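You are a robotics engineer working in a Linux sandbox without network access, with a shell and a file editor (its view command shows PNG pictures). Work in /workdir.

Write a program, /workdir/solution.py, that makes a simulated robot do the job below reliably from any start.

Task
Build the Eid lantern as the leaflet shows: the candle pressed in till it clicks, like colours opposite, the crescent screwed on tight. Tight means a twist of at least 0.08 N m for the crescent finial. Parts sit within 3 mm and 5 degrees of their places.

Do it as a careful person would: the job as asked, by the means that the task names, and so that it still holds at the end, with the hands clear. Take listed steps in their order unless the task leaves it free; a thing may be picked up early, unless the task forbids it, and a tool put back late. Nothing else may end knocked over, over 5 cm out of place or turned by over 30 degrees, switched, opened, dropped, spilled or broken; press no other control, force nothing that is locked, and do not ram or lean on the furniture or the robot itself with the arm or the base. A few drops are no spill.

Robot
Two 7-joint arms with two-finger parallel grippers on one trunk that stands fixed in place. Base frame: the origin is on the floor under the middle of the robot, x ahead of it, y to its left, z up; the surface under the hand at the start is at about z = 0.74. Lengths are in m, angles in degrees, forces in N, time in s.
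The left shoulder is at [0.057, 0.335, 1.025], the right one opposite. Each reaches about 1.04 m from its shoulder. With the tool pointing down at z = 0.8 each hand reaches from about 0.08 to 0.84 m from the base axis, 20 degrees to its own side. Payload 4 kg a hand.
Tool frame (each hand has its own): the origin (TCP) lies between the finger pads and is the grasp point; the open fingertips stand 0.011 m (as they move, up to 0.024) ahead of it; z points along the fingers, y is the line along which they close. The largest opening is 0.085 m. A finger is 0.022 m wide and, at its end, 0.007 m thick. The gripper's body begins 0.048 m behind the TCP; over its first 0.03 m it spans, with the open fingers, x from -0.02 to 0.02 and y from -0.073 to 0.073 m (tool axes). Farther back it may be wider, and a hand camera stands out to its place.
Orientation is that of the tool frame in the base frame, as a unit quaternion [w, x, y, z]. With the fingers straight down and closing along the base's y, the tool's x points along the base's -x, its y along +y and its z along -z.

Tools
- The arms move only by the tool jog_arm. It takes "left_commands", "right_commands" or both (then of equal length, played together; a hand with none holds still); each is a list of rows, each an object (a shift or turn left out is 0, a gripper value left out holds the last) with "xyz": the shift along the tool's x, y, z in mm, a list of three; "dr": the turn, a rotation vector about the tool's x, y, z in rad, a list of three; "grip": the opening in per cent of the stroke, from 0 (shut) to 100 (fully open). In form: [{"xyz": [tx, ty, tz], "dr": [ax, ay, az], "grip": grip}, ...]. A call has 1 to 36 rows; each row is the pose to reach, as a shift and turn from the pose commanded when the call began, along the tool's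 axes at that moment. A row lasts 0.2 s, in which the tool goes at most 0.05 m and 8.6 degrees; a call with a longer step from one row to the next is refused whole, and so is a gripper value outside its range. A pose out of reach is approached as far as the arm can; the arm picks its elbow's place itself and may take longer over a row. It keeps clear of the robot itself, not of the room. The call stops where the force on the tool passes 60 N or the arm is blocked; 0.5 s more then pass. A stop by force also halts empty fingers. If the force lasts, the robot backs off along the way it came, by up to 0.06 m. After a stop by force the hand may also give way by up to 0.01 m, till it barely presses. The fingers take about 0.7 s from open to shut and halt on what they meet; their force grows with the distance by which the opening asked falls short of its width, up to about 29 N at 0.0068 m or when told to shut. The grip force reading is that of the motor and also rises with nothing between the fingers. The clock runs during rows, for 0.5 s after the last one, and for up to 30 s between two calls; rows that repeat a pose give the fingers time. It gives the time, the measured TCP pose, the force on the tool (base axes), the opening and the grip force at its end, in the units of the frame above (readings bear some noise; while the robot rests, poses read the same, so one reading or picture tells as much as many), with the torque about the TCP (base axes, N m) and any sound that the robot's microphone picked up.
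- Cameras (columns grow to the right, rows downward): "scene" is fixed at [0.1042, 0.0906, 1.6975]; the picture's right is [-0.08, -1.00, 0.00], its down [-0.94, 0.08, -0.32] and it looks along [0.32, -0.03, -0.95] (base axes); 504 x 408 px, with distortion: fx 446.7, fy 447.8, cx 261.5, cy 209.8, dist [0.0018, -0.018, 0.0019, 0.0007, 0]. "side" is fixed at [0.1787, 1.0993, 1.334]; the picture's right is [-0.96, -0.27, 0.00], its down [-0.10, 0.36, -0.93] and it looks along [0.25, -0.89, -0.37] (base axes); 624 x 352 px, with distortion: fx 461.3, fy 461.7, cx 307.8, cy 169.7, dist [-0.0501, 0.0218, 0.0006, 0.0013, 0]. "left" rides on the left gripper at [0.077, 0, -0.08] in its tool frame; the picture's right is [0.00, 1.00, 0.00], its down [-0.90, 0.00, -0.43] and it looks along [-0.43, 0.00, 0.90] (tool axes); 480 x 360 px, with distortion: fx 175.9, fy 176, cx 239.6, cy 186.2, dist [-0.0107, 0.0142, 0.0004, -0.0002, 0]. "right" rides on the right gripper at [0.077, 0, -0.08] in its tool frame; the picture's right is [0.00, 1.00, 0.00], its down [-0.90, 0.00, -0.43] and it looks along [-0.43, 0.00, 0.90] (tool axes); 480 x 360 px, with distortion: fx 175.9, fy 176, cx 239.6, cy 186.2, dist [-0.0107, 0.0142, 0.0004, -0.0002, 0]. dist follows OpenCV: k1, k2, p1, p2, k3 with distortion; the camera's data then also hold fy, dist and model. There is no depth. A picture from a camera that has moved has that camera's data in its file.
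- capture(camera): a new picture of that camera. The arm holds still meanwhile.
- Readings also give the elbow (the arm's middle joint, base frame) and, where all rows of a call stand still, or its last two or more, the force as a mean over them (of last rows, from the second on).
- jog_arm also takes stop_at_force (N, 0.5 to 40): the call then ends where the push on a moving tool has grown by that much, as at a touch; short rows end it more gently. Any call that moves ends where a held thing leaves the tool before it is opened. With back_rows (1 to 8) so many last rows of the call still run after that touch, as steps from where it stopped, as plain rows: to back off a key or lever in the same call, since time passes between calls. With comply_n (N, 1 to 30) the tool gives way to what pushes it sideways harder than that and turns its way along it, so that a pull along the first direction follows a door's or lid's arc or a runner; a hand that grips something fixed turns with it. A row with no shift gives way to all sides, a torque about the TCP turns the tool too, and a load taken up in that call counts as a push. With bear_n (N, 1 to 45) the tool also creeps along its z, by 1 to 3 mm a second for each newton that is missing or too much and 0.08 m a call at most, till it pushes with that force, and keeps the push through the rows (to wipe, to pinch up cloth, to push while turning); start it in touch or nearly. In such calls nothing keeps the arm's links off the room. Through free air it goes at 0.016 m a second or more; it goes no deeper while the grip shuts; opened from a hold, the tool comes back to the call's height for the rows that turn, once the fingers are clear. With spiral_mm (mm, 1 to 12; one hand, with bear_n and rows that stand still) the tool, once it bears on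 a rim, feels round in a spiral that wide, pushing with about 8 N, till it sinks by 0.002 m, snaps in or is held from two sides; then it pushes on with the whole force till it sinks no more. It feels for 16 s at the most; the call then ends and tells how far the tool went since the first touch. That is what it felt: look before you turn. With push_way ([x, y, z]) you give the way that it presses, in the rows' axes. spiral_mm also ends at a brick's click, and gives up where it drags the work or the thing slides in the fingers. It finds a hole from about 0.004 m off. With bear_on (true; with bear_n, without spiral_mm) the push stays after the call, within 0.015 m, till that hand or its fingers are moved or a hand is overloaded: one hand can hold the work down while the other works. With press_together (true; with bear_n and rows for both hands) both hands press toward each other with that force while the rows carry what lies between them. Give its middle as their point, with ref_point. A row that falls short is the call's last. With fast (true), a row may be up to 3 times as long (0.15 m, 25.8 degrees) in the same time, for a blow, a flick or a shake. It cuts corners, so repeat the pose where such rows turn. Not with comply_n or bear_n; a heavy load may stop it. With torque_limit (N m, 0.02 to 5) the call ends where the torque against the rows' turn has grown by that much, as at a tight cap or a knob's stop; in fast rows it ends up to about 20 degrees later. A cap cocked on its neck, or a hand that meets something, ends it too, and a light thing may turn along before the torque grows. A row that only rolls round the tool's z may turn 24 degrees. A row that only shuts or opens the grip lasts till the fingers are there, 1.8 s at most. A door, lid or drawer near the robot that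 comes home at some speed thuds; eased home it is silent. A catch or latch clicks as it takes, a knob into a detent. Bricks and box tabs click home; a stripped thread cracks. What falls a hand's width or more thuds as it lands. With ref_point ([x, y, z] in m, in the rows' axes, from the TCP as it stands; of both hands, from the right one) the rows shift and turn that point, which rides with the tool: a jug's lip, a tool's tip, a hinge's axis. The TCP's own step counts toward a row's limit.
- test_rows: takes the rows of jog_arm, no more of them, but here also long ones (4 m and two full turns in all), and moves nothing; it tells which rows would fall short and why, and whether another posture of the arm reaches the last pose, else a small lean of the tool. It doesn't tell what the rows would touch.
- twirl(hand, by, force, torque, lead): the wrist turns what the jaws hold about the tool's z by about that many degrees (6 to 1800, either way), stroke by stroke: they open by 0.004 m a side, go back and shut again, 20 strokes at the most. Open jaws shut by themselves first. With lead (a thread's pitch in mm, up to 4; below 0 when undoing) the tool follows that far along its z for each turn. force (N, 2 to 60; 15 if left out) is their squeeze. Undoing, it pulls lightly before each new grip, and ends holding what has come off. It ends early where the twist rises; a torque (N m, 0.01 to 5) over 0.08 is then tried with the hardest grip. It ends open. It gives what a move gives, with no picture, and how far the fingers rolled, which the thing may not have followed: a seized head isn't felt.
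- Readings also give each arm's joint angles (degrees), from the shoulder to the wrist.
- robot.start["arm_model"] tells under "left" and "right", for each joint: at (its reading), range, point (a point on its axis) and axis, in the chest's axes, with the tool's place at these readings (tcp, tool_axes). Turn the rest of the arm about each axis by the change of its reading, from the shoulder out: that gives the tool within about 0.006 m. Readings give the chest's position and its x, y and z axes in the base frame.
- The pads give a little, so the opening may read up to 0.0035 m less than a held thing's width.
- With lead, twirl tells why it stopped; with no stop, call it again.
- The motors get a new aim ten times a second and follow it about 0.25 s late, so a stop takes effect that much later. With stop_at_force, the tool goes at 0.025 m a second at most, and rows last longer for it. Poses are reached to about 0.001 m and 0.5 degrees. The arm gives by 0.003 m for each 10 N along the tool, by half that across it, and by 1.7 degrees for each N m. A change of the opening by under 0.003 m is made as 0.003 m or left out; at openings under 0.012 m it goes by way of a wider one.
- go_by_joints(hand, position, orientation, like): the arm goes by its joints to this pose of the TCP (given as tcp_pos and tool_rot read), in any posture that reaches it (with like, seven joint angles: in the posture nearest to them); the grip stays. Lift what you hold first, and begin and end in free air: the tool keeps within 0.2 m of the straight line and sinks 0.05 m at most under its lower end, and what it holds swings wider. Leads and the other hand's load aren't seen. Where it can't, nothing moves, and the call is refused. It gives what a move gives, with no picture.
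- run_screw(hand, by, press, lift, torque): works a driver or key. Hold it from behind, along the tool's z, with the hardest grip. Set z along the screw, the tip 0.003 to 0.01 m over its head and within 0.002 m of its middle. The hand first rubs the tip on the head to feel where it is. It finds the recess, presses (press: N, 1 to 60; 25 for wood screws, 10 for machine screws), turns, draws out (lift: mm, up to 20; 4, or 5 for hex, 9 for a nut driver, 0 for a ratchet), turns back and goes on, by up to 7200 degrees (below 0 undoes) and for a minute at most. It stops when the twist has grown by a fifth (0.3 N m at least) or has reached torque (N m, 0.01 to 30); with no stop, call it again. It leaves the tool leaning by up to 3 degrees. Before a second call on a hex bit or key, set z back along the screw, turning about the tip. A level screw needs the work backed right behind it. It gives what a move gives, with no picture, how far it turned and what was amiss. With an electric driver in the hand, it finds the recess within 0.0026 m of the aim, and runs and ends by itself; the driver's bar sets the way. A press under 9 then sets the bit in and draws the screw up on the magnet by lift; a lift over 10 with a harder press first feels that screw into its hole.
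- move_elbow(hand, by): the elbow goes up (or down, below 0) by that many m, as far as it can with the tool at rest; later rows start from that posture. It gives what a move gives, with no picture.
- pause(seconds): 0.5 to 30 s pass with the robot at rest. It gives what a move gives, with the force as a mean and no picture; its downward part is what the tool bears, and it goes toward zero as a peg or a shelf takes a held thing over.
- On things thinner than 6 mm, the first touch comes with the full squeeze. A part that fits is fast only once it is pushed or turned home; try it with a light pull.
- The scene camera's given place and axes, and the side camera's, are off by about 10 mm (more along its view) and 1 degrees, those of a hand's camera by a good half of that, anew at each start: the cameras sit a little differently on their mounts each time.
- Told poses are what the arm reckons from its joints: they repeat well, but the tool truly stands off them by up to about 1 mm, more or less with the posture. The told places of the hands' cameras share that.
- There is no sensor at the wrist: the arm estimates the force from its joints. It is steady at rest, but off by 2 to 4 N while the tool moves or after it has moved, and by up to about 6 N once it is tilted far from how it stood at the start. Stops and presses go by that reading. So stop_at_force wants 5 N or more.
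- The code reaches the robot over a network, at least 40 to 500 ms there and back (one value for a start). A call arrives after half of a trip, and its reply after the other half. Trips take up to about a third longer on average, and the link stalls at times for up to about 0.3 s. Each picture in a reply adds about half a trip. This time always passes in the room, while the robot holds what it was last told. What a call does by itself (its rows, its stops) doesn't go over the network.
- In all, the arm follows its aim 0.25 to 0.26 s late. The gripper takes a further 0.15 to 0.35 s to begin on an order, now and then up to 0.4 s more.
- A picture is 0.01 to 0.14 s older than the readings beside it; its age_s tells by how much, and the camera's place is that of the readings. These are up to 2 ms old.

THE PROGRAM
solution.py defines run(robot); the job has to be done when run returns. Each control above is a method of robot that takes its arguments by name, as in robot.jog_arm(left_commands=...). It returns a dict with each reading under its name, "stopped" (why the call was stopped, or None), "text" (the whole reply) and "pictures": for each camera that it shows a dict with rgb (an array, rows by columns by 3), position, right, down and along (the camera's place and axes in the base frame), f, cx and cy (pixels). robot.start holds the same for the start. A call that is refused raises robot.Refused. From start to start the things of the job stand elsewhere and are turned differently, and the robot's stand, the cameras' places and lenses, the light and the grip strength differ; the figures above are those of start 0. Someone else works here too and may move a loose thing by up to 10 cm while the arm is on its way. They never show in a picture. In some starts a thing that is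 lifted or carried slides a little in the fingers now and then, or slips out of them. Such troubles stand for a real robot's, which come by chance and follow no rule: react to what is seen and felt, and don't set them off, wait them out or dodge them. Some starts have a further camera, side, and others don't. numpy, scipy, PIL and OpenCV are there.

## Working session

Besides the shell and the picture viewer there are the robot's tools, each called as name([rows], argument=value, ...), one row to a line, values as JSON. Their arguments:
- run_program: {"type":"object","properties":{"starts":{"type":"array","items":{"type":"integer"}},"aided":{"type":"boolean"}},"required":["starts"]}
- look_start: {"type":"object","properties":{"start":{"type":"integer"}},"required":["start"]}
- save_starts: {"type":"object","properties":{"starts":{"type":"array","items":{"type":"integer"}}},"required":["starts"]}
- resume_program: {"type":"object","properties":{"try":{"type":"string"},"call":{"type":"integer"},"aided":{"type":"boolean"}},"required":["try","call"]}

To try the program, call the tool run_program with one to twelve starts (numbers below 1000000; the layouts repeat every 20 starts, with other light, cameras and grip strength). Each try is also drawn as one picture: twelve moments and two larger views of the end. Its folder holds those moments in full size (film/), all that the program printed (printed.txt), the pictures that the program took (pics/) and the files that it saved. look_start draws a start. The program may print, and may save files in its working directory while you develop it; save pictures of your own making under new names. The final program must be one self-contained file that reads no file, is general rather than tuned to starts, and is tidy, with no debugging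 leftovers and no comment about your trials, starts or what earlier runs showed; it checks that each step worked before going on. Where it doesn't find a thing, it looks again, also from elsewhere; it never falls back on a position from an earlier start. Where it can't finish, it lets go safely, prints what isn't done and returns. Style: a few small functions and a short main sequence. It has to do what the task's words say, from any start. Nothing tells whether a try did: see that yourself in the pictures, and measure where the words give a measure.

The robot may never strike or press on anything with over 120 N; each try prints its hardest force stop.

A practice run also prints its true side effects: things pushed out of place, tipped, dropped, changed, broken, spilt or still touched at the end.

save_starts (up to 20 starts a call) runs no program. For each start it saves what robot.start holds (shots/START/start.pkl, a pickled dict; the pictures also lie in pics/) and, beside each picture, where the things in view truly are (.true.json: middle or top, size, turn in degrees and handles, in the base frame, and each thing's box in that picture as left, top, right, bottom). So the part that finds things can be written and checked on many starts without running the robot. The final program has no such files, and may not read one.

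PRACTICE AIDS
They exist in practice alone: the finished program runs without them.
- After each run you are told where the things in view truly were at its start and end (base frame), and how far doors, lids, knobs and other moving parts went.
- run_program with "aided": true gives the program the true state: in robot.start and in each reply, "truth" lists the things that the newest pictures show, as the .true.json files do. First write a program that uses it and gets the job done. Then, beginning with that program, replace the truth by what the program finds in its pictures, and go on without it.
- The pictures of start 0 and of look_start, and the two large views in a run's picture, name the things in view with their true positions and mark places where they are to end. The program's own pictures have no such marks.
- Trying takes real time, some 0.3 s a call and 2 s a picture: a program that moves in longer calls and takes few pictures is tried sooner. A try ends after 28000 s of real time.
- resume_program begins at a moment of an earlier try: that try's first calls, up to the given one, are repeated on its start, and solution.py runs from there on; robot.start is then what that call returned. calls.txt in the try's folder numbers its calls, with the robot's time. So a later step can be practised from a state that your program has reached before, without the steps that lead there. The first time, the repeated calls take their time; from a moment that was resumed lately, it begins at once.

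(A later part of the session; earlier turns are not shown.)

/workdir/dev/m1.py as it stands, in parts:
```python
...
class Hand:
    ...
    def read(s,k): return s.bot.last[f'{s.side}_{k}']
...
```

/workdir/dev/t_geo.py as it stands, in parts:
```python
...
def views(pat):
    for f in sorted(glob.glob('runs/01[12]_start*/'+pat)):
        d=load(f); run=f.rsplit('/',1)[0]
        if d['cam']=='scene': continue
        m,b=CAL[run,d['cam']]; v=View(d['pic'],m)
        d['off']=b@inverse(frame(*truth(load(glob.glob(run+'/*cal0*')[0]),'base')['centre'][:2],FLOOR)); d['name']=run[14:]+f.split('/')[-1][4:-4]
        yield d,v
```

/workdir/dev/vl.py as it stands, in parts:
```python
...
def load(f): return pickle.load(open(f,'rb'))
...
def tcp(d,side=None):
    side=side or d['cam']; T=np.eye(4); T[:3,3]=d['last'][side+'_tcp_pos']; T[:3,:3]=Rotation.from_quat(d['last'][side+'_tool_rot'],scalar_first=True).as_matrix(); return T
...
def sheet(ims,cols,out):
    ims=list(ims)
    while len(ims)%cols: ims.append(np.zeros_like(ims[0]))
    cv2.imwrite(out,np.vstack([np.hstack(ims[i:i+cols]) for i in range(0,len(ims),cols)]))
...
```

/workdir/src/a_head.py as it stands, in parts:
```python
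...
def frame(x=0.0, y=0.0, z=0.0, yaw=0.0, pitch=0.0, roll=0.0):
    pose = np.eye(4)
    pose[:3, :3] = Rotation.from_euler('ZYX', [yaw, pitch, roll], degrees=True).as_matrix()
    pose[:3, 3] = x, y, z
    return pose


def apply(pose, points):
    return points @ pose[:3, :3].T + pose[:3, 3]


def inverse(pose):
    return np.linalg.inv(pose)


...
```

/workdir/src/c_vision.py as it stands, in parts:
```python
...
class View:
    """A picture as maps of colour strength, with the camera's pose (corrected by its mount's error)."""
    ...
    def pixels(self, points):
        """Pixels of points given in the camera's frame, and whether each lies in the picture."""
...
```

```bash
cd /workdir && cat dev/vl.py dev/t_cal.py dev/t_geo.py dev/t3.py dev/m1.py
```

```text
import glob,pickle,sys,time
exec(''.join(open(f'/workdir/src/{n}.py').read() for n in ('a_head','b_shapes','c_vision')))
np.set_printoptions(suppress=True,precision=2,linewidth=200)
def load(f): return pickle.load(open(f,'rb'))
def truth(d,name,p=None):
    t=[t for t in d['last']['truth'] if name in t['name']]
    if p is not None and t: t=[min(t,key=lambda t:np.linalg.norm(np.array(t['centre'])-p))]
    return t[0] if t else None
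def tcp(d,side=None):
    side=side or d['cam']; T=np.eye(4); T[:3,3]=d['last'][side+'_tcp_pos']; T[:3,:3]=Rotation.from_quat(d['last'][side+'_tool_rot'],scalar_first=True).as_matrix(); return T
def six(T): return np.r_[T[:3,3]*1000,Rotation.from_matrix(T[:3,:3]).as_euler('ZYX',degrees=True)]
def overlay(view,shape,pose,size=330,text='',pad=6,dots=True):
    p,a,act=view.outline(shape,pose); u,v,ins=view.pixels(p)
    cu,cv_=(u.min()+u.max())/2,(v.min()+v.max())/2; h=max(np.ptp(u),np.ptp(v))/2+pad; s=size/2/h
    M=np.array([[-s,0,size/2+s*cu],[0,-s,size/2+s*cv_]])
    im=cv2.warpAffine(np.ascontiguousarray(view.lens['rgb'][:,:,::-1]),M,(size,size),flags=cv2.INTER_CUBIC)
    if dots:
        for x,y in zip(u[act>0],v[act>0]): cv2.circle(im,(int(round(size/2+s*(cu-x))),int(round(size/2+s*(cv_-y)))),1,(255,0,255),-1)
    cv2.putText(im,text,(3,12),0,0.42,(0,255,255),1); return im
def sheet(ims,cols,out):
    ims=list(ims)
    while len(ims)%cols: ims.append(np.zeros_like(ims[0]))
    cv2.imwrite(out,np.vstack([np.hstack(ims[i:i+cols]) for i in range(0,len(ims),cols)]))
def local(shape,view,pose,span,step,reach=3):
    g=np.arange(-span,span+1e-6,step); P=np.repeat(pose[None],len(g)**2,0)
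    P[:,:2,3]+=np.array(list(itertools.product(g,g))); return P[view.match(shape,P,0.002).argmax()]
exec(open('/workdir/dev/vl.py').read())
out={}
for run in sorted(glob.glob('runs/01[12]_start*')):
    for side in ('left','right'):
        D=[d for d in map(load,sorted(glob.glob(run+'/*cal?.pkl'))) if d['cam']==side]
        c=truth(D[0],'base')['centre']; B=frame(c[0],c[1],FLOOR); t=time.time()
        V=[View(d['pic']) for d in D]
        S=[refine(BASE,[v],local(BASE,v,B,0.018,0.002),[5,5,5,2,2,2]) for v in V]
        m,b,e=calibrate(V,[s[0] for s in S],B)
        for v in V: v.pose=v.told@m
        per=np.array([six(inverse(b)@refine(PLINTH,[v],b,[3,3,0,1,0,0],(2,2))[0])[[0,1,3]] for v in V])
        print(run[9:],side,'scores',np.array([s[1] for s in S]).min().round(2),'mount',six(m),'base',six(inverse(B)@b)[:4],'res %.2f'%e,'per view sd',per.std(0),'%.1fs'%(time.time()-t))
        out[run,side]=(m,b)
pickle.dump(out,open('dev/cal.pkl','wb'))
exec(open('/workdir/dev/vl.py').read())
CAL=pickle.load(open('dev/cal.pkl','rb'))
def views(pat):
    for f in sorted(glob.glob('runs/01[12]_start*/'+pat)):
        d=load(f); run=f.rsplit('/',1)[0]
        if d['cam']=='scene': continue
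        m,b=CAL[run,d['cam']]; v=View(d['pic'],m)
        d['off']=b@inverse(frame(*truth(load(glob.glob(run+'/*cal0*')[0]),'base')['centre'][:2],FLOOR)); d['name']=run[14:]+f.split('/')[-1][4:-4]
        yield d,v
exec(open('/workdir/dev/t_geo.py').read())
Part=namedtuple('Part','shape telltale rests')
def turns(pose,step,end=360): return np.array([frame(yaw=y)@pose for y in np.arange(0,end,step)])
P={'candle':Part(CANDLE,(WARM,(0,0,0.027)),[turns(frame(),360)]),
   'roof':Part(ROOF,(GOLD,(0.028,0,0.02)),[turns(frame(),7.5,90)]),
   'finial':Part(FINIAL,(GOLD,(0,0,0.007)),[turns(frame(z=0.013,roll=90)@frame(z=-0.015),15),turns(frame(),15,180)])}
w=sys.argv[1]; ims=[]; res=[]
for pat in sys.argv[2:]:
  for d,v in views(pat):
    run=d['name'].split('_')[0]; f=glob.glob(f'runs/01[12]_start{run}/s002*')[0]; b=truth(load(f),'base')['centre']
    g=np.mgrid[0.18:b[0]+0.14:0.004,b[1]-0.42:b[1]+0.42:0.004].reshape(2,-1).T
    z=np.where((abs(g-[b[0]-0.04,b[1]])<[0.155,0.34]).all(1),BOARD,TABLE)
    if w!='roof':
        keep=np.ones(len(g),bool)
        for t in d['last']['truth']:
            if any(k in t['name'] for k in ('pane','roof','post')):
                T=inverse(frame(*t['centre'],t['yaw'])); o=apply(T,v.pose[:3,3]); e=apply(T,np.c_[g,z+0.01])-o; h=np.array(t['size'])/2+0.004
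                a,b_=(-h-o)/e,(h-o)/e; lo,hi=np.minimum(a,b_).max(1),np.maximum(a,b_).min(1); keep&=~((lo<hi)&(hi>0)&(lo<1))
        g,z=g[keep],z[keep]
    t0=time.time(); T,sc=search(P[w],v,np.c_[g,z]); t=truth(d,w)
    c=apply(inverse(d['off'])@T,np.array([0,0,{'candle':0.0185,'roof':0.0325,'finial':0.019}[w]])) if T is not None else np.zeros(3)
    e=np.linalg.norm(c-t['centre'])*1000 if t else 999
    res.append((e,sc,time.time()-t0))
    if (e>5 and sc>0.42) or (3<e<999 and 'cal' not in pat):
        print(d['name'],'err %.1f score %.2f'%(e,sc),c)
        if T is not None: ims.append(overlay(v,P[w].shape,T,200,d['name']+' %.2f'%sc))
r=np.array(res); ok=r[:,0]<3; print(len(r),'ok',ok.sum(),'true scores',np.percentile(r[ok,1],[0,10,50]),'false',np.sort(r[~ok,1])[-5:],'err',np.percentile(r[ok,0],[50,90]),'time',r[:,2].mean(),r[:,2].max())
if ims: sheet(ims[:27],9,f'v/{w}.png')
import numpy as np, cv2, pickle
from scipy.spatial.transform import Rotation

DOWN=np.diag([-1.,1,-1]); UP=np.array([0,0,1.])
def rot(axis,deg): return Rotation.from_euler(axis,deg,degrees=True).as_matrix()
def tool_axes(ang): return rot('ZYX',[ang[0],ang[1],-ang[2]])@DOWN
def vec(*a): return np.array(a,float)
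class Hand:
    def __init__(s,bot,side):
        s.bot,s.side=bot,side; s.sign=1 if side=='left' else -1; s.ang=np.zeros(3); s.sync()
    def read(s,k): return s.bot.last[f'{s.side}_{k}']
    def pose(s):
        return np.array(s.read('tcp_pos')),Rotation.from_quat(s.read('tool_rot'),scalar_first=True).as_matrix()
    def sync(s):
        s.p,R=s.pose(); y,p,r=Rotation.from_matrix(R@DOWN).as_euler('ZYX',degrees=True)
        s.ang=vec(s.ang[0]+(y-s.ang[0]+180)%360-180,p,-r)
    def play(s,rows,grip=None,**kw):
        while rows:
            part,rows=rows[:36],rows[36:]
            R=tool_axes(s.ang)
            cmd=[{'xyz':(1000*R.T@(p-s.p)).tolist(),'dr':Rotation.from_matrix(R.T@tool_axes(a)).as_rotvec().tolist(),**({} if grip is None else {'grip':grip})} for p,a in part]
            r=s.bot.call('jog_arm',**{s.side+'_commands':cmd},**kw)
            s.p,s.ang=part[-1]
            if r['stopped'] or np.linalg.norm(s.pose()[0]-s.p)>0.008:
                if not kw: print('SHORT',s.side,s.p.round(4),s.ang.round(1),s.pose()[0],s.read('joint angles'),brief(r))
                s.sync(); break
        return r
    def go(s,*way,step=0.04,grip=None,**kw):
        rows=[]; p0,a0=s.p,s.ang
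        for w in way:
            p1,a1=w if isinstance(w,tuple) else (w,a0)
            p1,a1=np.array(p1,float),np.array(a1,float)
            n=int(np.ceil(max(np.linalg.norm(p1-p0)/step,np.abs(a1-a0).sum()/8,1e-6)))
            rows+=[(p0+(p1-p0)*i/n,a0+(a1-a0)*i/n) for i in range(1,n+1)]
            p0,a0=p1,a1
        return s.play(rows,grip,**kw)
    def travel(s,p,ang,z=0.94,**kw):
        h=max(z,min(s.p[2],p[2]))
        return s.go(vec(s.p[0],s.p[1],max(h,s.p[2])),(vec(p[0],p[1],max(h,p[2])),ang),p,**kw)
    def grip(s,g): s.play([(s.p,s.ang)],g); return s.read('opening')
class Bot:
    def __init__(s,robot):
        s.robot=robot; s.last=dict(robot.start); s.L=Hand(s,'left'); s.R=Hand(s,'right'); s.n=0
    def call(s,name,**kw):
        r=getattr(s.robot,name)(**kw); s.last.update(r); return r
    def shot(s,cam,tag):
        r=s.call('capture',camera=cam); p=r['pictures'][cam]; s.n+=1
        pickle.dump({'pic':p,'cam':cam,'last':{k:v for k,v in s.last.items() if k!='pictures'}},open(f's{s.n:03d}_{tag}.pkl','wb'))
        return p
def brief(r):
    return ' | '.join(l for l in r['text'].split('\n') if not l.startswith(('left_','right_','chest','time','left j','right j')))[:150]
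def things(b,name): return [t for t in b.last['truth'] if name in t['name']]
def near(b,name,p):
    t=things(b,name)
    return min(t,key=lambda t:np.linalg.norm(np.array(t['centre'])-p)) if t else None
def held(b,H,name,tag):
    b.shot(H.side,tag); p,R=H.pose(); t=near(b,name,p-[0,0,0.04])
    if t is None: print(tag,'not seen',H.read('opening')); return None
    d=R.T@(np.array(t['centre'])-p)
    print(f"{tag:10s} t={b.last['time']:.0f} inhand",(d*1000).round(1),'yaw',round((t['yaw']-H.ang[0]+45)%90-45,1),'tilt',t['tilt'],'open',H.read('opening'),H.read('finger_force'))
    return t
def aim(target,dist,ang,off=(0,0)):
    R=tool_axes(ang); a=R@rot('y',off[0])@rot('x',off[1])@vec(-0.43,0,0.9)
    return target-a*dist-R@vec(0.077,0,-0.08)
```

```bash
cd /workdir && cat dev/e8.py; cat dev/tab2.py; python3 dev/tab2.py
```

```text
def park(H,base): H.travel(vec(0.40,H.sign*0.36+base[1]*0.5,1.02),vec(H.sign*60,0,0),grip=100)
def fetch(b,H,name,p,ang,op,tag,zt=0.94):
    H.travel(p+0.07*UP,ang,z=zt,grip=op); b.shot(H.side,tag+'pre'); return near(b,name,p)
def run(robot):
    b=Bot(robot); L,R=b.L,b.R
    base=np.array(things(b,'base')[0]['centre']); top=vec(base[0],base[1],0.766)
    park(L,base); park(R,base); b.shot('scene','scene')
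    for rows in ([{'xyz':[0,0,100]},{'xyz':[0,0,100],'dr':[0,0,1.5]},{'xyz':[0,0,100],'dr':[0,0,3.0]}],[{'xyz':[0,0,100]},{'xyz':[0,0,100],'dr':[0,0,-1.5]},{'xyz':[0,0,100],'dr':[0,0,-3.0]}],[{'xyz':[-600,0,100]}]):
        r=robot.test_rows(right_commands=rows); print({k:v for k,v in r.items() if k not in('truth','pictures')})
    for H in (L,R):
        s=H.sign
        for k,(ang,d,off) in enumerate([((0,0,0),0.30,(15,0)),((0,0,0),0.16,(15,0)),((60*s,-15,0),0.22,(10,20)),((90*s,20,0),0.24,(20,-15)),((180*s,0,0),0.17,(15,0)),((180*s,0,0),0.28,(30,0)),((90*s,0,20*s),0.22,(5,0))]):
            ang=vec(*ang); H.travel(aim(top,d,ang,off),ang,z=0.92); b.shot(H.side,f'cal{k}')
        H.travel(vec(base[0]-0.05,base[1]+s*0.19,0.97),vec(s*20,0,0)); b.shot(H.side,'survey')
        park(H,base)
    c=np.array(things(b,'candle')[0]['centre']) if things(b,'candle') else np.array([t for t in robot.start['truth'] if 'candle' in t['name']][0]['centre'])
    ang=vec(0,0,0) if c[0]>0.36 else vec(-170,-15*(np.hypot(c[0]-0.057,c[1]+0.335)<0.27),0)
    if ang[0]<-90 and c[0]>base[0]-0.13 and c[1]<base[1]-0.1: ang=vec(-45,0,0)
    R.travel(aim(c,0.22,ang,(20,0)),ang); b.shot('right','candlook'); t=near(b,'candle',c); print('candle moved',np.array(t['centre'])-c); c=np.array(t['centre'])
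    t=fetch(b,R,'candle',vec(c[0],c[1],0.778),ang,65,'cand'); print('candle moved',np.array(t['centre'])-c); c=np.array(t['centre'])
    R.go(vec(c[0],c[1],0.85),vec(c[0],c[1],0.778),step=0.02); R.grip(0); held(b,R,'candle','cand0')
    R.travel(top+0.055*UP,vec(-90,ang[1],0),z=0.92); t=held(b,R,'candle','cand1')
    if t and R.read('opening')>0.03:
        R.go(R.p+(top-t['centre'])*vec(1,1,0)); r=R.go(R.p-0.04*UP,stop_at_force=25); print('press',R.p,brief(r)); held(b,R,'candle','cand2')
    R.grip(65); R.go(R.p+0.1*UP); park(R,base)
    for k,(q,d) in enumerate(zip([(0.005,0.205),(0.075,0.205),(0.005,0.27),(0.075,0.27)],[(1,-1),(-1,-1),(1,1),(-1,1)])):
        p=vec(base[0]+q[0],base[1]+q[1],0.855); ang=vec(0,0,0) if k%2 else vec(90,0,0)
        t=fetch(b,L,'post',p,ang,40,f'post{k}'); print('post moved',(np.array(t['centre'])-p)[:2].round(4))
        L.go(p,step=0.02); L.grip(0); held(b,L,'post',f'post{k}a')
        L.go(p+0.025*UP,step=0.01); p=vec(base[0]+0.041*d[0],base[1]+0.041*d[1],0.895)
        L.travel(p,ang,z=1.0); t=held(b,L,'post',f'post{k}b')
        if t and L.read('opening')>0.01:
            L.go(L.p+(p-t['centre'])*vec(1,1,0)); r=L.go(L.p-0.05*UP,stop_at_force=8); print('press',L.p,brief(r)[:60])
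            held(b,L,'post',f'post{k}c')
        L.grip(40); L.go(L.p+0.07*UP)
    b.shot('left','posts'); park(L,base)
    for k,(q,d,y) in enumerate([((0.005,-0.17),(1,0),-90),((0.075,-0.27),(-1,0),-90),((0.075,-0.17),(0,1),0),((0.005,-0.27),(0,-1),-180)]):
        p=vec(base[0]+q[0],base[1]+q[1],0.848); ang=vec(-90,0,0)
        t=fetch(b,R,'pane',p,ang,25,f'pane{k}'); print('pane moved',(np.array(t['centre'])-p)[:2].round(4))
        R.go(p,step=0.02); R.grip(0); held(b,R,'pane',f'pane{k}a')
        R.go(p+0.025*UP,step=0.01); p=vec(base[0]+0.041*d[0],base[1]+0.041*d[1],0.995)
        R.travel(p,vec(y,0,0),z=1.0); t=held(b,R,'pane',f'pane{k}b')
        if t and R.read('opening')>0.001:
            R.go(R.p+(p-t['centre'])*vec(1,1,0)); r=R.go(R.p-0.14*UP,stop_at_force=8); print('press',R.p,brief(r)[:60])
            held(b,R,'pane',f'pane{k}c')
        R.grip(25); R.go(R.p+0.07*UP)
    b.shot('right','panes'); park(R,base)
    b.shot('scene','scene2'); c=np.array([t for t in robot.start['truth'] if 'roof' in t['name']][0]['centre']); ang=vec(180,0,0)
    L.travel(aim(c,0.24,vec(90,0,0),(20,0)),vec(90,0,0)); b.shot('left','rooflook'); t=near(b,'roof',c); print('roof moved',np.array(t['centre'])-c); c=np.array(t['centre'])
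    ang=vec(90+(t['yaw']+45)%90-45,0,0)
    t=fetch(b,L,'roof',vec(c[0],c[1],0.81),ang,60,'roof'); print('roof moved',np.array(t['centre'])-c); c=np.array(t['centre'])
    L.go(vec(c[0],c[1],0.88),vec(c[0],c[1],0.81),step=0.02); L.grip(0); t=held(b,L,'roof','roofa')
    p=vec(base[0],base[1],0.96); L.travel(p,vec(90+ang[0]-90-((t['yaw']+45)%90-45),0,0),z=0.98); t=held(b,L,'roof','roofb')
    if t and L.read('opening')>0.02:
        L.go(L.p+(p-t['centre'])*vec(1,1,0)); r=L.go(L.p-0.04*UP,stop_at_force=10); print('press',L.p,brief(r)[:60])
    L.grip(60); L.go(L.p+0.07*UP); b.shot('left','roofc'); park(L,base)
    c=np.array([t for t in robot.start['truth'] if 'finial' in t['name']][0]['centre'])
    for k,y in enumerate((-20,-110,-200)):
        ang=vec(y,0,0); R.travel(aim(c,0.30-0.02*k,ang,(20,0)),ang,z=1.0); b.shot('right',f'finlook{k}'); t=near(b,'finial',c); print('finial moved',t and np.array(t['centre'])-c)
    R.travel(vec(base[0],base[1],1.0),vec(-90,0,0),z=1.0); b.shot('right','stud')
import json,pickle,numpy as np,glob
for s in range(20):
    T={}
    for f in glob.glob(f'shots/{s}/pics/*.true.json'):
        for x in json.load(open(f))['things']:
            T[(x['name'],tuple(x['centre']))]=x
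    b=[x for x in T.values() if x['name']=='lantern base'][0]
    c=np.array(b['centre'])
    out=f"{s:2d} base {b['centre']} {b['yaw']} "
    for n in ['lantern roof','battery candle','crescent finial','leaflet']:
        x=[x for x in T.values() if x['name']==n][0]
        out+=f" | {n.split()[-1]} {np.round(np.array(x['centre'])[:2]-c[:2],3)} z{x['centre'][2]} {x['yaw']} {x['tilt']}"
    print(out)
    print('      ',sorted((x['name'][:3],*np.round(np.array(x['centre'])[:2]-c[:2],3).tolist(),x['yaw']) for x in T.values() if 'pane' in x['name'] or 'post' in x['name']))
 0 base [0.467, 0.007, 0.759] -90.0  | roof [-0.131  0.181] z0.778 121.0 0 | candle [-0.103  0.043] z0.764 23.0 0 | finial [-0.141 -0.146] z0.759 94.0 90 | leaflet [ 0.303 -0.048] z0.873 -104.0 0
       [('blu', 0.005, -0.27, -90.0), ('blu', 0.075, -0.17, -90.0), ('cor', 0.005, 0.205, -90.0), ('cor', 0.005, 0.27, -90.0), ('cor', 0.075, 0.205, -90.0), ('cor', 0.075, 0.27, -90.0), ('red', 0.005, -0.17, -90.0), ('red', 0.075, -0.27, -90.0)]
 1 base [0.417, -0.093, 0.759] -90.0  | roof [-0.136  0.153] z0.778 86.0 0 | candle [-0.157 -0.191] z0.764 -62.0 0 | finial [-0.149 -0.056] z0.759 16.0 90 | leaflet [ 0.281 -0.012] z0.873 -102.0 0
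       [('blu', 0.005, -0.27, -90.0), ('blu', 0.075, -0.17, -90.0), ('cor', 0.005, 0.205, -90.0), ('cor', 0.005, 0.27, -90.0), ('cor', 0.075, 0.205, -90.0), ('cor', 0.075, 0.27, -90.0), ('red', 0.005, -0.17, -90.0), ('red', 0.075, -0.27, -90.0)]
 2 base [0.467, -0.043, 0.759] -90.0  | roof [-0.174  0.245] z0.778 -82.0 0 | candle [-0.161 -0.289] z0.764 70.0 0 | finial [-0.128  0.057] z0.759 19.0 90 | leaflet [0.299 0.018] z0.873 -105.0 0
       [('blu', 0.005, -0.27, -90.0), ('blu', 0.075, -0.17, -90.0), ('cor', 0.005, 0.205, -90.0), ('cor', 0.005, 0.27, -90.0), ('cor', 0.075, 0.205, -90.0), ('cor', 0.075, 0.27, -90.0), ('red', 0.005, -0.17, -90.0), ('red', 0.075, -0.27, -90.0)]
 3 base [0.517, 0.057, 0.759] -90.0  | roof [-0.121  0.242] z0.778 -76.0 0 | candle [-0.058 -0.267] z0.764 35.0 0 | finial [-0.156  0.079] z0.759 -106.0 90 | leaflet [ 0.282 -0.095] z0.873 -99.0 0
       [('blu', 0.005, -0.27, -90.0), ('blu', 0.075, -0.17, -90.0), ('cor', 0.005, 0.205, -90.0), ('cor', 0.005, 0.27, -90.0), ('cor', 0.075, 0.205, -90.0), ('cor', 0.075, 0.27, -90.0), ('red', 0.005, -0.17, -90.0), ('red', 0.075, -0.27, -90.0)]
 4 base [0.467, 0.057, 0.759] -90.0  | roof [-0.08   0.236] z0.778 -96.0 0 | candle [-0.121 -0.297] z0.764 -22.0 0 | finial [-0.139 -0.218] z0.759 57.0 90 | leaflet [0.302 0.047] z0.873 -70.0 0
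       [('blu', 0.005, -0.27, -90.0), ('blu', 0.075, -0.17, -90.0), ('cor', 0.005, 0.205, -90.0), ('cor', 0.005, 0.27, -90.0), ('cor', 0.075, 0.205, -90.0), ('cor', 0.075, 0.27, -90.0), ('red', 0.005, -0.17, -90.0), ('red', 0.075, -0.27, -90.0)]
 5 base [0.517, -0.093, 0.759] -90.0  | roof [-0.127  0.176] z0.778 89.0 0 | candle [-0.036 -0.18 ] z0.764 -134.0 0 | finial [-0.169  0.015] z0.759 -139.0 90 | leaflet [ 0.288 -0.029] z0.873 -85.0 0
       [('blu', 0.005, -0.27, -90.0), ('blu', 0.075, -0.17, -90.0), ('cor', 0.005, 0.205, -90.0), ('cor', 0.005, 0.27, -90.0), ('cor', 0.075, 0.205, -90.0), ('cor', 0.075, 0.27, -90.0), ('red', 0.005, -0.17, -90.0), ('red', 0.075, -0.27, -90.0)]
 6 base [0.467, 0.007, 0.759] -90.0  | roof [-0.118  0.17 ] z0.778 150.0 0 | candle [-0.16  -0.285] z0.764 -137.0 0 | finial [-0.059 -0.091] z0.759 19.0 90 | leaflet [ 0.276 -0.078] z0.873 -93.0 0
       [('blu', 0.005, -0.27, -90.0), ('blu', 0.075, -0.17, -90.0), ('cor', 0.005, 0.205, -90.0), ('cor', 0.005, 0.27, -90.0), ('cor', 0.075, 0.205, -90.0), ('cor', 0.075, 0.27, -90.0), ('red', 0.005, -0.17, -90.0), ('red', 0.075, -0.27, -90.0)]
 7 base [0.567, -0.043, 0.759] -90.0  | roof [-0.169  0.129] z0.778 -96.0 0 | candle [-0.166 -0.212] z0.764 -68.0 0 | finial [-0.069 -0.238] z0.759 30.0 90 | leaflet [ 0.304 -0.105] z0.873 -76.0 0
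       [('blu', 0.005, -0.27, -90.0), ('blu', 0.075, -0.17, -90.0), ('cor', 0.005, 0.205, -90.0), ('cor', 0.005, 0.27, -90.0), ('cor', 0.075, 0.205, -90.0), ('cor', 0.075, 0.27, -90.0), ('red', 0.005, -0.17, -90.0), ('red', 0.075, -0.27, -90.0)]
 8 base [0.417, 0.057, 0.759] -90.0  | roof [-0.129  0.134] z0.778 175.0 0 | candle [-0.143 -0.081] z0.764 0.0 0 | finial [-0.088 -0.29 ] z0.759 33.0 90 | leaflet [ 0.301 -0.037] z0.873 -79.0 0
       [('blu', 0.005, -0.27, -90.0), ('blu', 0.075, -0.17, -90.0), ('cor', 0.005, 0.205, -90.0), ('cor', 0.005, 0.27, -90.0), ('cor', 0.075, 0.205, -90.0), ('cor', 0.075, 0.27, -90.0), ('red', 0.005, -0.17, -90.0), ('red', 0.075, -0.27, -90.0)]
 9 base [0.517, 0.007, 0.759] -90.0  | roof [-0.152  0.226] z0.778 140.0 0 | candle [-0.061 -0.146] z0.764 -152.0 0 | finial [-0.215 -0.188] z0.753 -37.0 90 | leaflet [ 0.293 -0.093] z0.873 -98.0 0
       [('blu', 0.005, -0.27, -90.0), ('blu', 0.075, -0.17, -90.0), ('cor', 0.005, 0.205, -90.0), ('cor', 0.005, 0.27, -90.0), ('cor', 0.075, 0.205, -90.0), ('cor', 0.075, 0.27, -90.0), ('red', 0.005, -0.17, -90.0), ('red', 0.075, -0.27, -90.0)]
10 base [0.417, 0.107, 0.759] -90.0  | roof [-0.132  0.064] z0.778 -89.0 0 | candle [-0.148 -0.117] z0.764 -59.0 0 | finial [-0.138 -0.202] z0.759 47.0 90 | leaflet [ 0.274 -0.105] z0.873 -83.0 0
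       [('blu', 0.005, -0.27, -90.0), ('blu', 0.075, -0.17, -90.0), ('cor', 0.005, 0.205, -90.0), ('cor', 0.005, 0.27, -90.0), ('cor', 0.075, 0.205, -90.0), ('cor', 0.075, 0.27, -90.0), ('red', 0.005, -0.17, -90.0), ('red', 0.075, -0.27, -90.0)]
11 base [0.467, 0.007, 0.759] -90.0  | roof [-0.146  0.046] z0.778 -65.0 0 | candle [-0.206 -0.206] z0.762 -3.0 14 | finial [-0.078 -0.135] z0.759 -43.0 90 | leaflet [0.288 0.099] z0.873 -101.0 0
       [('blu', 0.005, -0.27, -90.0), ('blu', 0.075, -0.17, -90.0), ('cor', 0.005, 0.205, -90.0), ('cor', 0.005, 0.27, -90.0), ('cor', 0.075, 0.205, -90.0), ('cor', 0.075, 0.27, -90.0), ('red', 0.005, -0.17, -90.0), ('red', 0.075, -0.27, -90.0)]
12 base [0.417, 0.007, 0.759] -90.0  | roof [-0.152  0.235] z0.778 -103.0 0 | candle [-0.034 -0.141] z0.764 78.0 0 | finial [-0.118 -0.035] z0.759 -35.0 90 | leaflet [0.3   0.134] z0.873 -83.0 0
       [('blu', 0.005, -0.27, -90.0), ('blu', 0.075, -0.17, -90.0), ('cor', 0.005, 0.205, -90.0), ('cor', 0.005, 0.27, -90.0), ('cor', 0.075, 0.205, -90.0), ('cor', 0.075, 0.27, -90.0), ('red', 0.005, -0.17, -90.0), ('red', 0.075, -0.27, -90.0)]
13 base [0.467, -0.043, 0.759] -90.0  | roof [-0.148  0.279] z0.778 -123.0 0 | candle [-0.076 -0.293] z0.764 153.0 0 | finial [-0.107  0.052] z0.759 -64.0 90 | leaflet [ 0.282 -0.044] z0.873 -90.0 0
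       [('blu', 0.005, -0.27, -90.0), ('blu', 0.075, -0.17, -90.0), ('cor', 0.005, 0.205, -90.0), ('cor', 0.005, 0.27, -90.0), ('cor', 0.075, 0.205, -90.0), ('cor', 0.075, 0.27, -90.0), ('red', 0.005, -0.17, -90.0), ('red', 0.075, -0.27, -90.0)]
14 base [0.517, 0.007, 0.759] -90.0  | roof [-0.144  0.044] z0.778 75.0 0 | candle [-0.09  -0.093] z0.764 73.0 0 | finial [-0.05 -0.28] z0.759 158.0 90 | leaflet [0.274 0.052] z0.873 -98.0 0
       [('blu', 0.005, -0.27, -90.0), ('blu', 0.075, -0.17, -90.0), ('cor', 0.005, 0.205, -90.0), ('cor', 0.005, 0.27, -90.0), ('cor', 0.075, 0.205, -90.0), ('cor', 0.075, 0.27, -90.0), ('red', 0.005, -0.17, -90.0), ('red', 0.075, -0.27, -90.0)]
15 base [0.467, 0.007, 0.759] -90.0  | roof [-0.119  0.226] z0.778 -144.0 0 | candle [-0.191 -0.088] z0.764 -159.0 0 | finial [-0.155 -0.03 ] z0.759 3.0 90 | leaflet [0.282 0.061] z0.873 -97.0 0
       [('blu', 0.005, -0.27, -90.0), ('blu', 0.075, -0.17, -90.0), ('cor', 0.005, 0.205, -90.0), ('cor', 0.005, 0.27, -90.0), ('cor', 0.075, 0.205, -90.0), ('cor', 0.075, 0.27, -90.0), ('red', 0.005, -0.17, -90.0), ('red', 0.075, -0.27, -90.0)]
16 base [0.417, 0.007, 0.759] -90.0  | roof [-0.099  0.242] z0.778 -5.0 0 | candle [-0.176 -0.16 ] z0.764 -132.0 0 | finial [-0.104  0.062] z0.759 -138.0 90 | leaflet [0.298 0.011] z0.873 -85.0 0
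       [('blu', 0.005, -0.27, -90.0), ('blu', 0.075, -0.17, -90.0), ('cor', 0.005, 0.205, -90.0), ('cor', 0.005, 0.27, -90.0), ('cor', 0.075, 0.205, -90.0), ('cor', 0.075, 0.27, -90.0), ('red', 0.005, -0.17, -90.0), ('red', 0.075, -0.27, -90.0)]
17 base [0.417, 0.057, 0.759] -90.0  | roof [-0.093  0.229] z0.778 122.0 0 | candle [-0.113 -0.006] z0.764 -149.0 0 | finial [-0.204 -0.191] z0.753 15.0 90 | leaflet [ 0.291 -0.09 ] z0.873 -81.0 0
       [('blu', 0.005, -0.27, -90.0), ('blu', 0.075, -0.17, -90.0), ('cor', 0.005, 0.205, -90.0), ('cor', 0.005, 0.27, -90.0), ('cor', 0.075, 0.205, -90.0), ('cor', 0.075, 0.27, -90.0), ('red', 0.005, -0.17, -90.0), ('red', 0.075, -0.27, -90.0)]
18 base [0.417, -0.043, 0.759] -90.0  | roof [-0.134  0.235] z0.778 139.0 0 | candle [-0.181  0.076] z0.764 -64.0 0 | finial [-0.029 -0.135] z0.759 -8.0 90 | leaflet [0.285 0.06 ] z0.873 -98.0 0
       [('blu', 0.005, -0.27, -90.0), ('blu', 0.075, -0.17, -90.0), ('cor', 0.005, 0.205, -90.0), ('cor', 0.005, 0.27, -90.0), ('cor', 0.075, 0.205, -90.0), ('cor', 0.075, 0.27, -90.0), ('red', 0.005, -0.17, -90.0), ('red', 0.075, -0.27, -90.0)]Traceback (most recent call last):
  File "/workdir/dev/tab2.py", line 11, in <module>
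    x=[x for x in T.values() if x['name']==n][0]
      ~~~~~~~~~~~~~~~~~~~~~~~~~~~~~~~~~~~~~~~^^^
IndexError: list index out of range
```

View /workdir/start0/pics/000_scene.png

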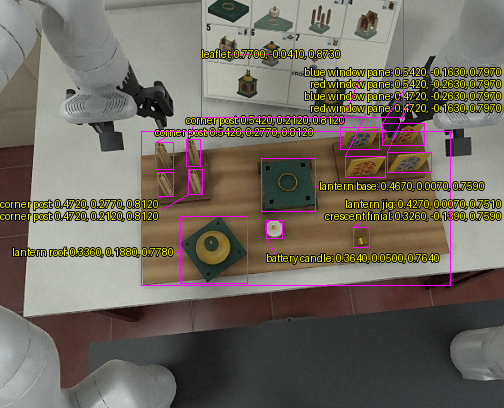

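View /workdir/start0/pics/000_side.png

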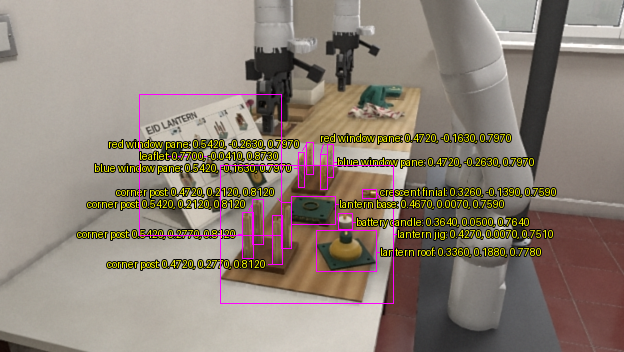

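```bash
cd /workdir && ls runs/012_start5 runs/012_start5/film; cat dev/mont.py dev/crop.py; cat runs/012_start5/printed.txt | head -80; nproc
```

```text
runs/012_start5:
calls.txt
film
film.png
pics
printed.txt
s001_scene.pkl
s002_cal0.pkl
s003_cal1.pkl
s004_cal2.pkl
s005_cal3.pkl
s006_cal4.pkl
s007_cal5.pkl
s008_cal6.pkl
s009_survey.pkl
s010_cal0.pkl
s011_cal1.pkl
s012_cal2.pkl
s013_cal3.pkl
s014_cal4.pkl
s015_cal5.pkl
s016_cal6.pkl
s017_survey.pkl
s018_candlook.pkl
s019_candpre.pkl
s020_cand0.pkl
s021_cand1.pkl
s022_cand2.pkl
s023_post0pre.pkl
s024_post0a.pkl
s025_post0b.pkl
s026_post0c.pkl
s027_post1pre.pkl
s028_post1a.pkl
s029_post1b.pkl
s030_post1c.pkl
s031_post2pre.pkl
s032_post2a.pkl
s033_post2b.pkl
s034_post2c.pkl
s035_post3pre.pkl
s036_post3a.pkl
s037_post3b.pkl
s038_post3c.pkl
s039_posts.pkl
s040_pane0pre.pkl
s041_pane0a.pkl
s042_pane0b.pkl
s043_pane0c.pkl
s044_pane1pre.pkl
s045_pane1a.pkl
s046_pane1b.pkl
s047_pane1c.pkl
s048_pane2pre.pkl
s049_pane2a.pkl
s050_pane2b.pkl
s051_pane2c.pkl
s052_pane3pre.pkl
s053_pane3a.pkl
s054_pane3b.pkl
s055_pane3c.pkl
s056_panes.pkl
s057_scene2.pkl
s058_rooflook.pkl
s059_roofpre.pkl
s060_roofa.pkl
s061_roofb.pkl
s062_roofc.pkl
s063_finlook0.pkl
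s064_finlook1.pkl
s065_finlook2.pkl
s066_stud.pkl
solution.py

runs/012_start5/film:
00_0s.png
01_11s.png
02_38s.png
03_57s.png
04_73s.png
05_91s.png
06_118s.png
07_139s.png
08_166s.png
09_202s.png
10_252s.png
11_286s.png
import sys,cv2,numpy as np,glob
# mont.py out cols scale rot files...
out,cols,sc,rot=sys.argv[1],int(sys.argv[2]),float(sys.argv[3]),int(sys.argv[4])
ims=[]
for f in sys.argv[5:]:
    if f.endswith('.pkl'):
        import pickle; im=np.ascontiguousarray(pickle.load(open(f,'rb'))['pic']['rgb'][:,:,::-1])
    else: im=cv2.imread(f)
    if rot: im=im[::-1,::-1]
    im=cv2.resize(im,None,fx=sc,fy=sc,interpolation=cv2.INTER_CUBIC)
    cv2.putText(im,f.split('/')[-1][:-4],(4,14),0,0.5,(0,255,255),1)
    ims.append(im)
h=max(i.shape[0] for i in ims); w=max(i.shape[1] for i in ims)
ims=[cv2.copyMakeBorder(i,0,h-i.shape[0],0,w-i.shape[1],0) for i in ims]
while len(ims)%cols: ims.append(np.zeros_like(ims[0]))
cv2.imwrite(out,np.vstack([np.hstack(ims[i:i+cols]) for i in range(0,len(ims),cols)]))
import sys,pickle,cv2,numpy as np
# crop.py out name half scale cols files
out,name,half,sc,cols=sys.argv[1],sys.argv[2],int(sys.argv[3]),float(sys.argv[4]),int(sys.argv[5])
ims=[]
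for f in sys.argv[6:]:
    d=pickle.load(open(f,'rb')); t=[t for t in d['last']['truth'] if name in t['name']]
    if not t: continue
    p=d['pic']; q=np.array([p['right'],p['down'],p['along']])@(np.array(t[0]['centre'])-p['position']); cx,cy=int(p['cx']+p['f']*q[0]/q[2]),int(p['cy']+p['f']*q[1]/q[2])
    im=cv2.copyMakeBorder(d['pic']['rgb'][:,:,::-1],500,500,500,500,0)
    im=im[500+cy-half:500+cy+half,500+cx-half:500+cx+half][::-1,::-1]
    im=cv2.resize(im,None,fx=sc,fy=sc,interpolation=cv2.INTER_CUBIC)
    cv2.putText(im,f.split('/')[1][4:]+f.split('/')[-1][4:-4],(4,14),0,0.45,(0,255,255),1); ims.append(im)
while len(ims)%cols: ims.append(np.zeros_like(ims[0]))
cv2.imwrite(out,np.vstack([np.hstack(ims[i:i+cols]) for i in range(0,len(ims),cols)]))
{'stopped': None, 'text': 'every row is in reach', 'every row is in reach': ''}
{'stopped': None, 'text': 'right hand would fall short: row 3 (row 3: joint 6, 7 at its end (1 is at the shoulder); short by 0.002 m and 46.0 degrees; another posture of the arm reaches the last pose)', 'right hand would fall short': 'row 3 (row 3: joint 6, 7 at its end (1 is at the shoulder); short by 0.002 m and 46.0 degrees; another posture of the arm reaches the last pose)'}
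{'stopped': None, 'text': 'right hand would fall short: row 1 (row 1: joint 4 at its end (1 is at the shoulder); short by 0.189 m and 0.0 degrees; no clear posture reaches the last pose from here)', 'right hand would fall short': 'row 1 (row 1: joint 4 at its end (1 is at the shoulder); short by 0.189 m and 0.0 degrees; no clear posture reaches the last pose from here)'}
candle moved [0. 0. 0.]
candle moved [0. 0. 0.]
cand0      t=73 inhand [ 0.3  0.1 12.8] yaw -44.0 tilt 0 open 0.0376 39.6
cand1      t=78 inhand [-0.4 -0.8 13. ] yaw -44.0 tilt 0 open 0.0376 39.7
press [ 0.5175 -0.0921  0.798 ] heard: snap | stopped in row 2 (right hand): the force on the tool changed by as much as was asked; the commanded pose now lies on the row's line, as 
cand2      t=82 inhand [-0.9 -0.5 13. ] yaw -44.2 tilt 0 open 0.0376 39.7
post moved [0. 0.]
post0a     t=94 inhand [-0.7 -0.4 43.3] yaw 0.0 tilt 0 open 0.016 39.9
post0b     t=100 inhand [-0.7  0.3 43.8] yaw 0.0 tilt 0 open 0.016 40.1
press [ 0.5582 -0.1347  0.859 ] stopped in row 2 (left hand): the force on the tool changed 
post0c     t=104 inhand [-0.7 -0.7 43. ] yaw 0.2 tilt 0 open 0.016 40.2
post moved [0. 0.]
post1a     t=113 inhand [-0.1  0.4 42.7] yaw 0.0 tilt 0 open 0.016 40.0
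post1b     t=118 inhand [ 0.3  0.9 42.5] yaw 0.0 tilt 0 open 0.016 39.9
press [ 0.4762 -0.1337  0.8586] stopped in row 2 (left hand): the force on the tool changed 
post1c     t=122 inhand [ 0.1 -0.3 42.6] yaw 0.0 tilt 0 open 0.016 39.9
post moved [ 0. -0.]
post2a     t=131 inhand [-0.7  0.4 42.8] yaw 0.0 tilt 0 open 0.016 40.0
post2b     t=136 inhand [-0.9  0.4 43.2] yaw 0.0 tilt 0 open 0.016 39.7
press [ 0.5581 -0.0527  0.8587] stopped in row 2 (left hand): the force on the tool changed 
post2c     t=139 inhand [-0.9  0.2 42.7] yaw -0.2 tilt 0 open 0.016 39.7
post moved [ 0. -0.]
post3a     t=149 inhand [ 0.7  0.2 43.6] yaw 0.0 tilt 0 open 0.016 39.4
post3b     t=154 inhand [ 0.7  0.9 43.3] yaw 0.0 tilt 0 open 0.016 40.3
press [ 0.4771 -0.0528  0.8594] stopped in row 2 (left hand): the force on the tool changed 
post3c     t=157 inhand [ 1.1  0.7 43.4] yaw 0.2 tilt 0 open 0.016 39.9
pane moved [0. 0.]
pane0a     t=170 inhand [-0.5 -1.2 50.9] yaw 0.0 tilt 1 open 0.0027 35.0
pane0b     t=174 inhand [-0.9 -0.7 51.3] yaw 0.0 tilt 1 open 0.0027 34.6
press [ 0.5592 -0.0928  0.8675] stopped in row 4 (right hand): the force on the tool changed
pane0c     t=181 inhand [-0.3 -0.8 50.5] yaw 0.2 tilt 1 open 0.0027 34.4
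pane moved [0. 0.]
pane1a     t=190 inhand [-0.8 -0.7 51. ] yaw 0.0 tilt 1 open 0.0027 34.1
pane1b     t=194 inhand [-1.  -0.4 50.6] yaw 0.0 tilt 0 open 0.0027 34.9
press [ 0.4768 -0.0925  0.8677] stopped in row 4 (right hand): the force on the tool changed
pane1c     t=202 inhand [-1.7 -0.9 50.7] yaw 0.1 tilt 0 open 0.0027 34.5
pane moved [0. 0.]
pane2a     t=210 inhand [-0.  -1.  51.9] yaw 0.0 tilt 0 open 0.0027 34.3
pane2b     t=215 inhand [ 0.6  0.3 51.7] yaw 0.0 tilt 0 open 0.0027 34.2
press [ 0.5178 -0.0528  0.8689] stopped in row 4 (right hand): the force on the tool changed
pane2c     t=223 inhand [ 1.  -0.1 51.9] yaw -0.1 tilt 0 open 0.0027 34.6
pane moved [0. 0.]
pane3a     t=232 inhand [-0.1 -0.8 50.9] yaw 0.0 tilt 0 open 0.0027 34.8
pane3b     t=237 inhand [-1.3 -0.7 50.6] yaw 0.0 tilt 0 open 0.0027 34.7
press [ 0.5174 -0.1349  0.868 ] stopped in row 4 (right hand): the force on the tool changed
pane3c     t=245 inhand [-1.2  0.1 51. ] yaw 0.1 tilt 0 open 0.0027 34.8
roof moved [0. 0. 0.]
roof moved [0. 0. 0.]
roofa      t=260 inhand [61.8 -3.7 30.7] yaw -1.0 tilt 0 open 0.0 28.6
roofb      t=263 inhand [-116.6  122.   181.6] yaw -3.0 tilt 0 open 0.0 28.5
finial moved [0.001 0.002 0.   ]
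finial moved [0.001 0.002 0.   ]
finial moved [0.001 0.002 0.   ]
2
```

```bash
cd /workdir && R=runs/012_start5; python3 dev/mont.py v/m.png 4 1 1 $R/s009_survey.pkl $R/s017_survey.pkl $R/s023_post0pre.pkl $R/s024_post0a.pkl $R/s025_post0b.pkl $R/s029_post1b.pkl $R/s039_posts.pkl $R/s040_pane0pre.pkl $R/s041_pane0a.pkl $R/s046_pane1b.pkl $R/s050_pane2b.pkl $R/s056_panes.pkl
```

```text
(no output)
```

View /workdir/v/m.png

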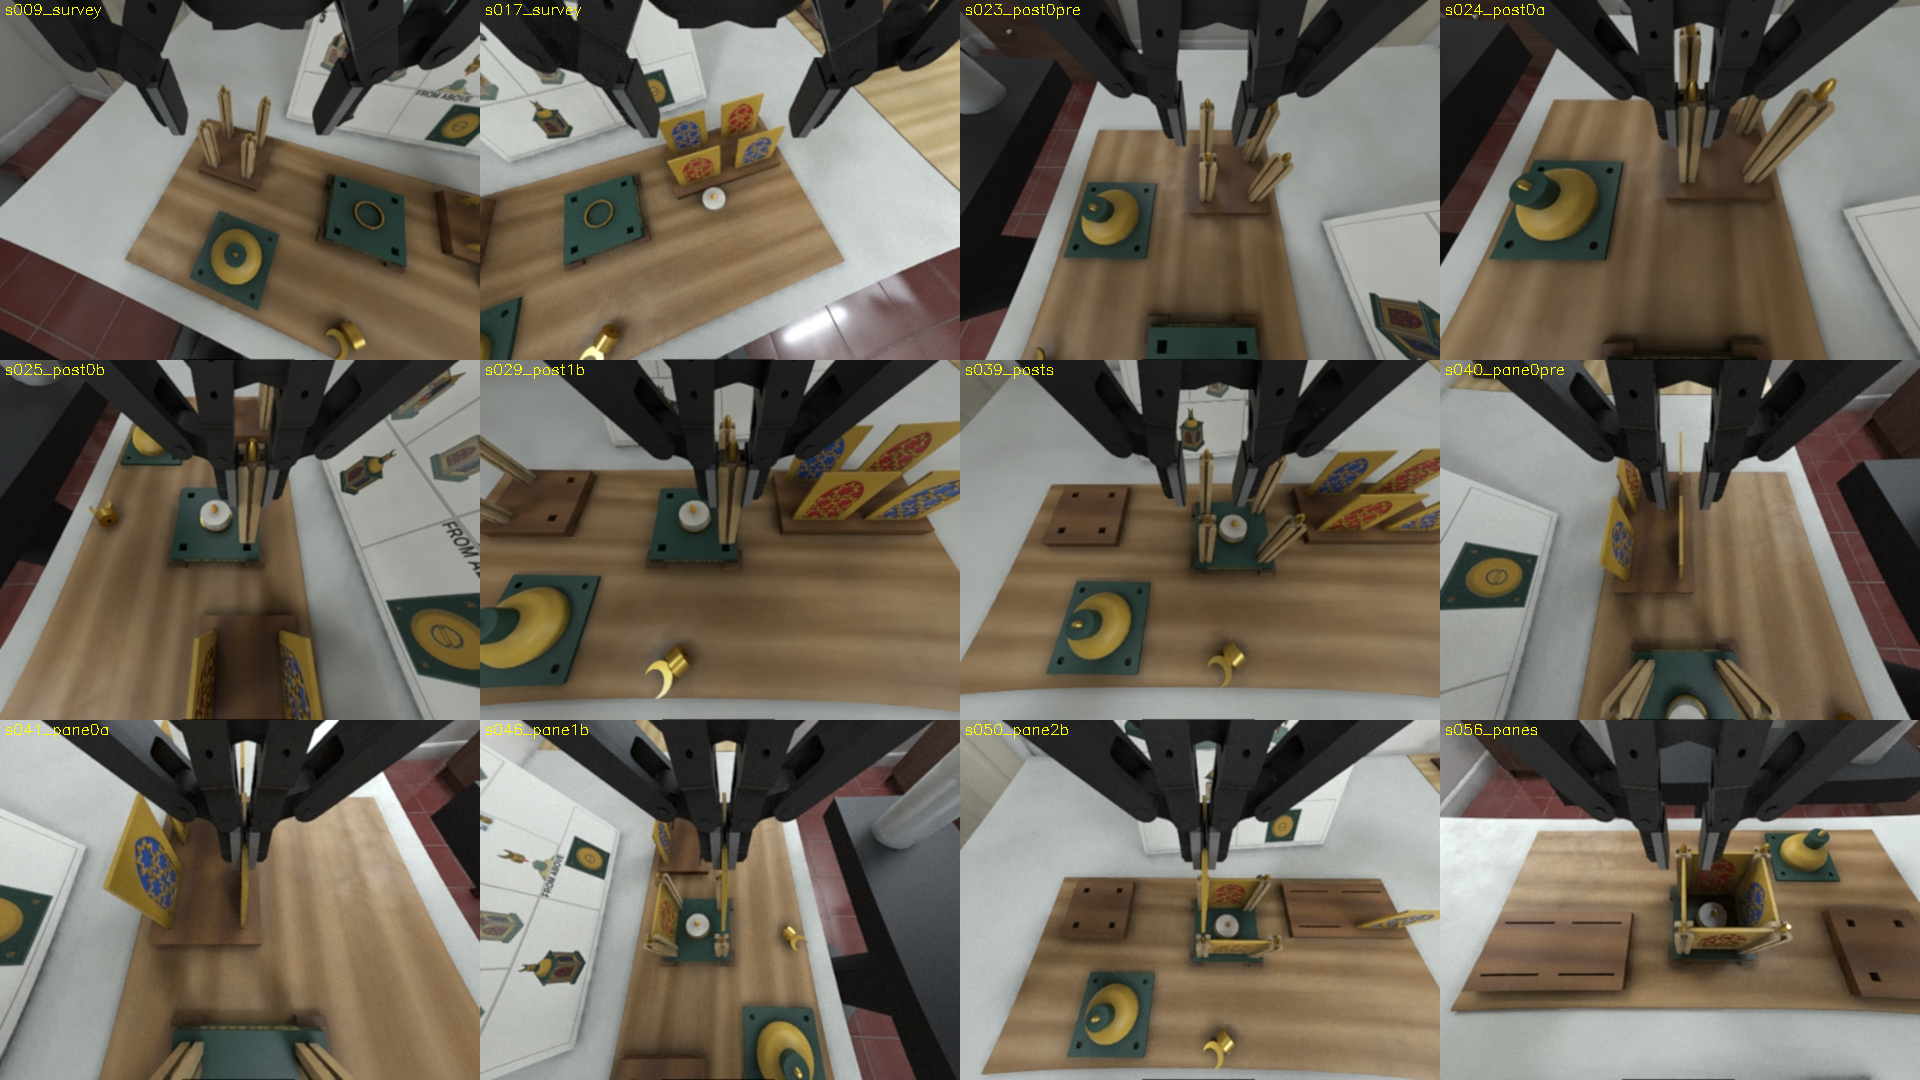

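```bash
cd /workdir && cat > dev/h1.py <<'E'
exec(open('/workdir/dev/t_geo.py').read())
import json
def box(x0,x1,y0,y1,z0,z1):
    m=np.diag([(x1-x0)/2000,(y1-y0)/2000,(z1-z0)/2000,1]); m[:3,3]=(x0+x1)/2000,(y0+y1)/2000,(z0+z1)/2000; return m
def hand_boxes(opening):
    h=opening*500; t=24.5-13.5*(h/42.5)**2.2
    f=[box(-11,11,h,h+9,-t,30-t),box(-14,14,h,h+30,34-t,66-t)]
    return np.array(f+[frame(yaw=180)@b for b in f]+[box(-20,20,-73,73,48,110),box(-40,40,-40,40,65,160),box(-105,-40,-25,25,68,125),box(-50,50,-50,50,150,360)])
C=np.array(list(itertools.product((-1,1),repeat=3)),float)
E=[(i,j) for i in range(8) for j in range(i) if abs(C[i]-C[j]).sum()==2]
def draw(v,boxes,sc):
    im=cv2.resize(np.ascontiguousarray(v.lens['rgb'][:,:,::-1]),None,fx=sc,fy=sc,interpolation=cv2.INTER_CUBIC)
    im=np.uint8(255*(im/255.)**0.6)
    for b in boxes:
        P=apply(inverse(v.pose)@b,C)
        for i,j in E:
            Q=np.linspace(P[i],P[j],30); u,w,ins=v.pixels(Q); ins&=Q[:,2]>0.01
            for x,y in zip(u[ins],w[ins]): cv2.circle(im,(int((x+.5)*sc),int((y+.5)*sc)),1,(0,255,255),-1)
    return im
D=np.diag([-1,1,-1,1.])
ims=[]
for pat in ('*cal0*','*post1b*','*pane1b*','*cand1*'):
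    d,v=next(views(pat)); ims.append(draw(v,tcp(d)@D@hand_boxes(d['last'][d['cam']+'_opening'])[:6],1.6)[::-1,::-1])
sheet(ims,2,'v/m.png')
ims=[]
for s in range(20):
    st=load(f'shots/{s}/start.pkl')
    if 'side' in st['pictures'] and len(ims)<4:
        v=View(st['pictures']['side']); T=tcp({'last':st},'left')@D
        im=draw(v,T@hand_boxes(0.085),4); u,w,_=v.pixels(apply(inverse(v.pose),T[:3,3])); u,w=int(u*4),int(w*4)
        im=cv2.copyMakeBorder(im,600,600,600,600,0); ims.append(im[w+600-500:w+600+100,u+600-220:u+600+220])
sheet(ims,4,'v/n.png')
E
python3 dev/h1.py; python3 dev/crop.py v/o.png 'red' 60 4 4 runs/012_start5/s029_post1b.pkl runs/012_start5/s017_survey.pkl runs/012_start6/s017_survey.pkl runs/012_start6/s039_posts.pkl
```

```text
(no output)
```

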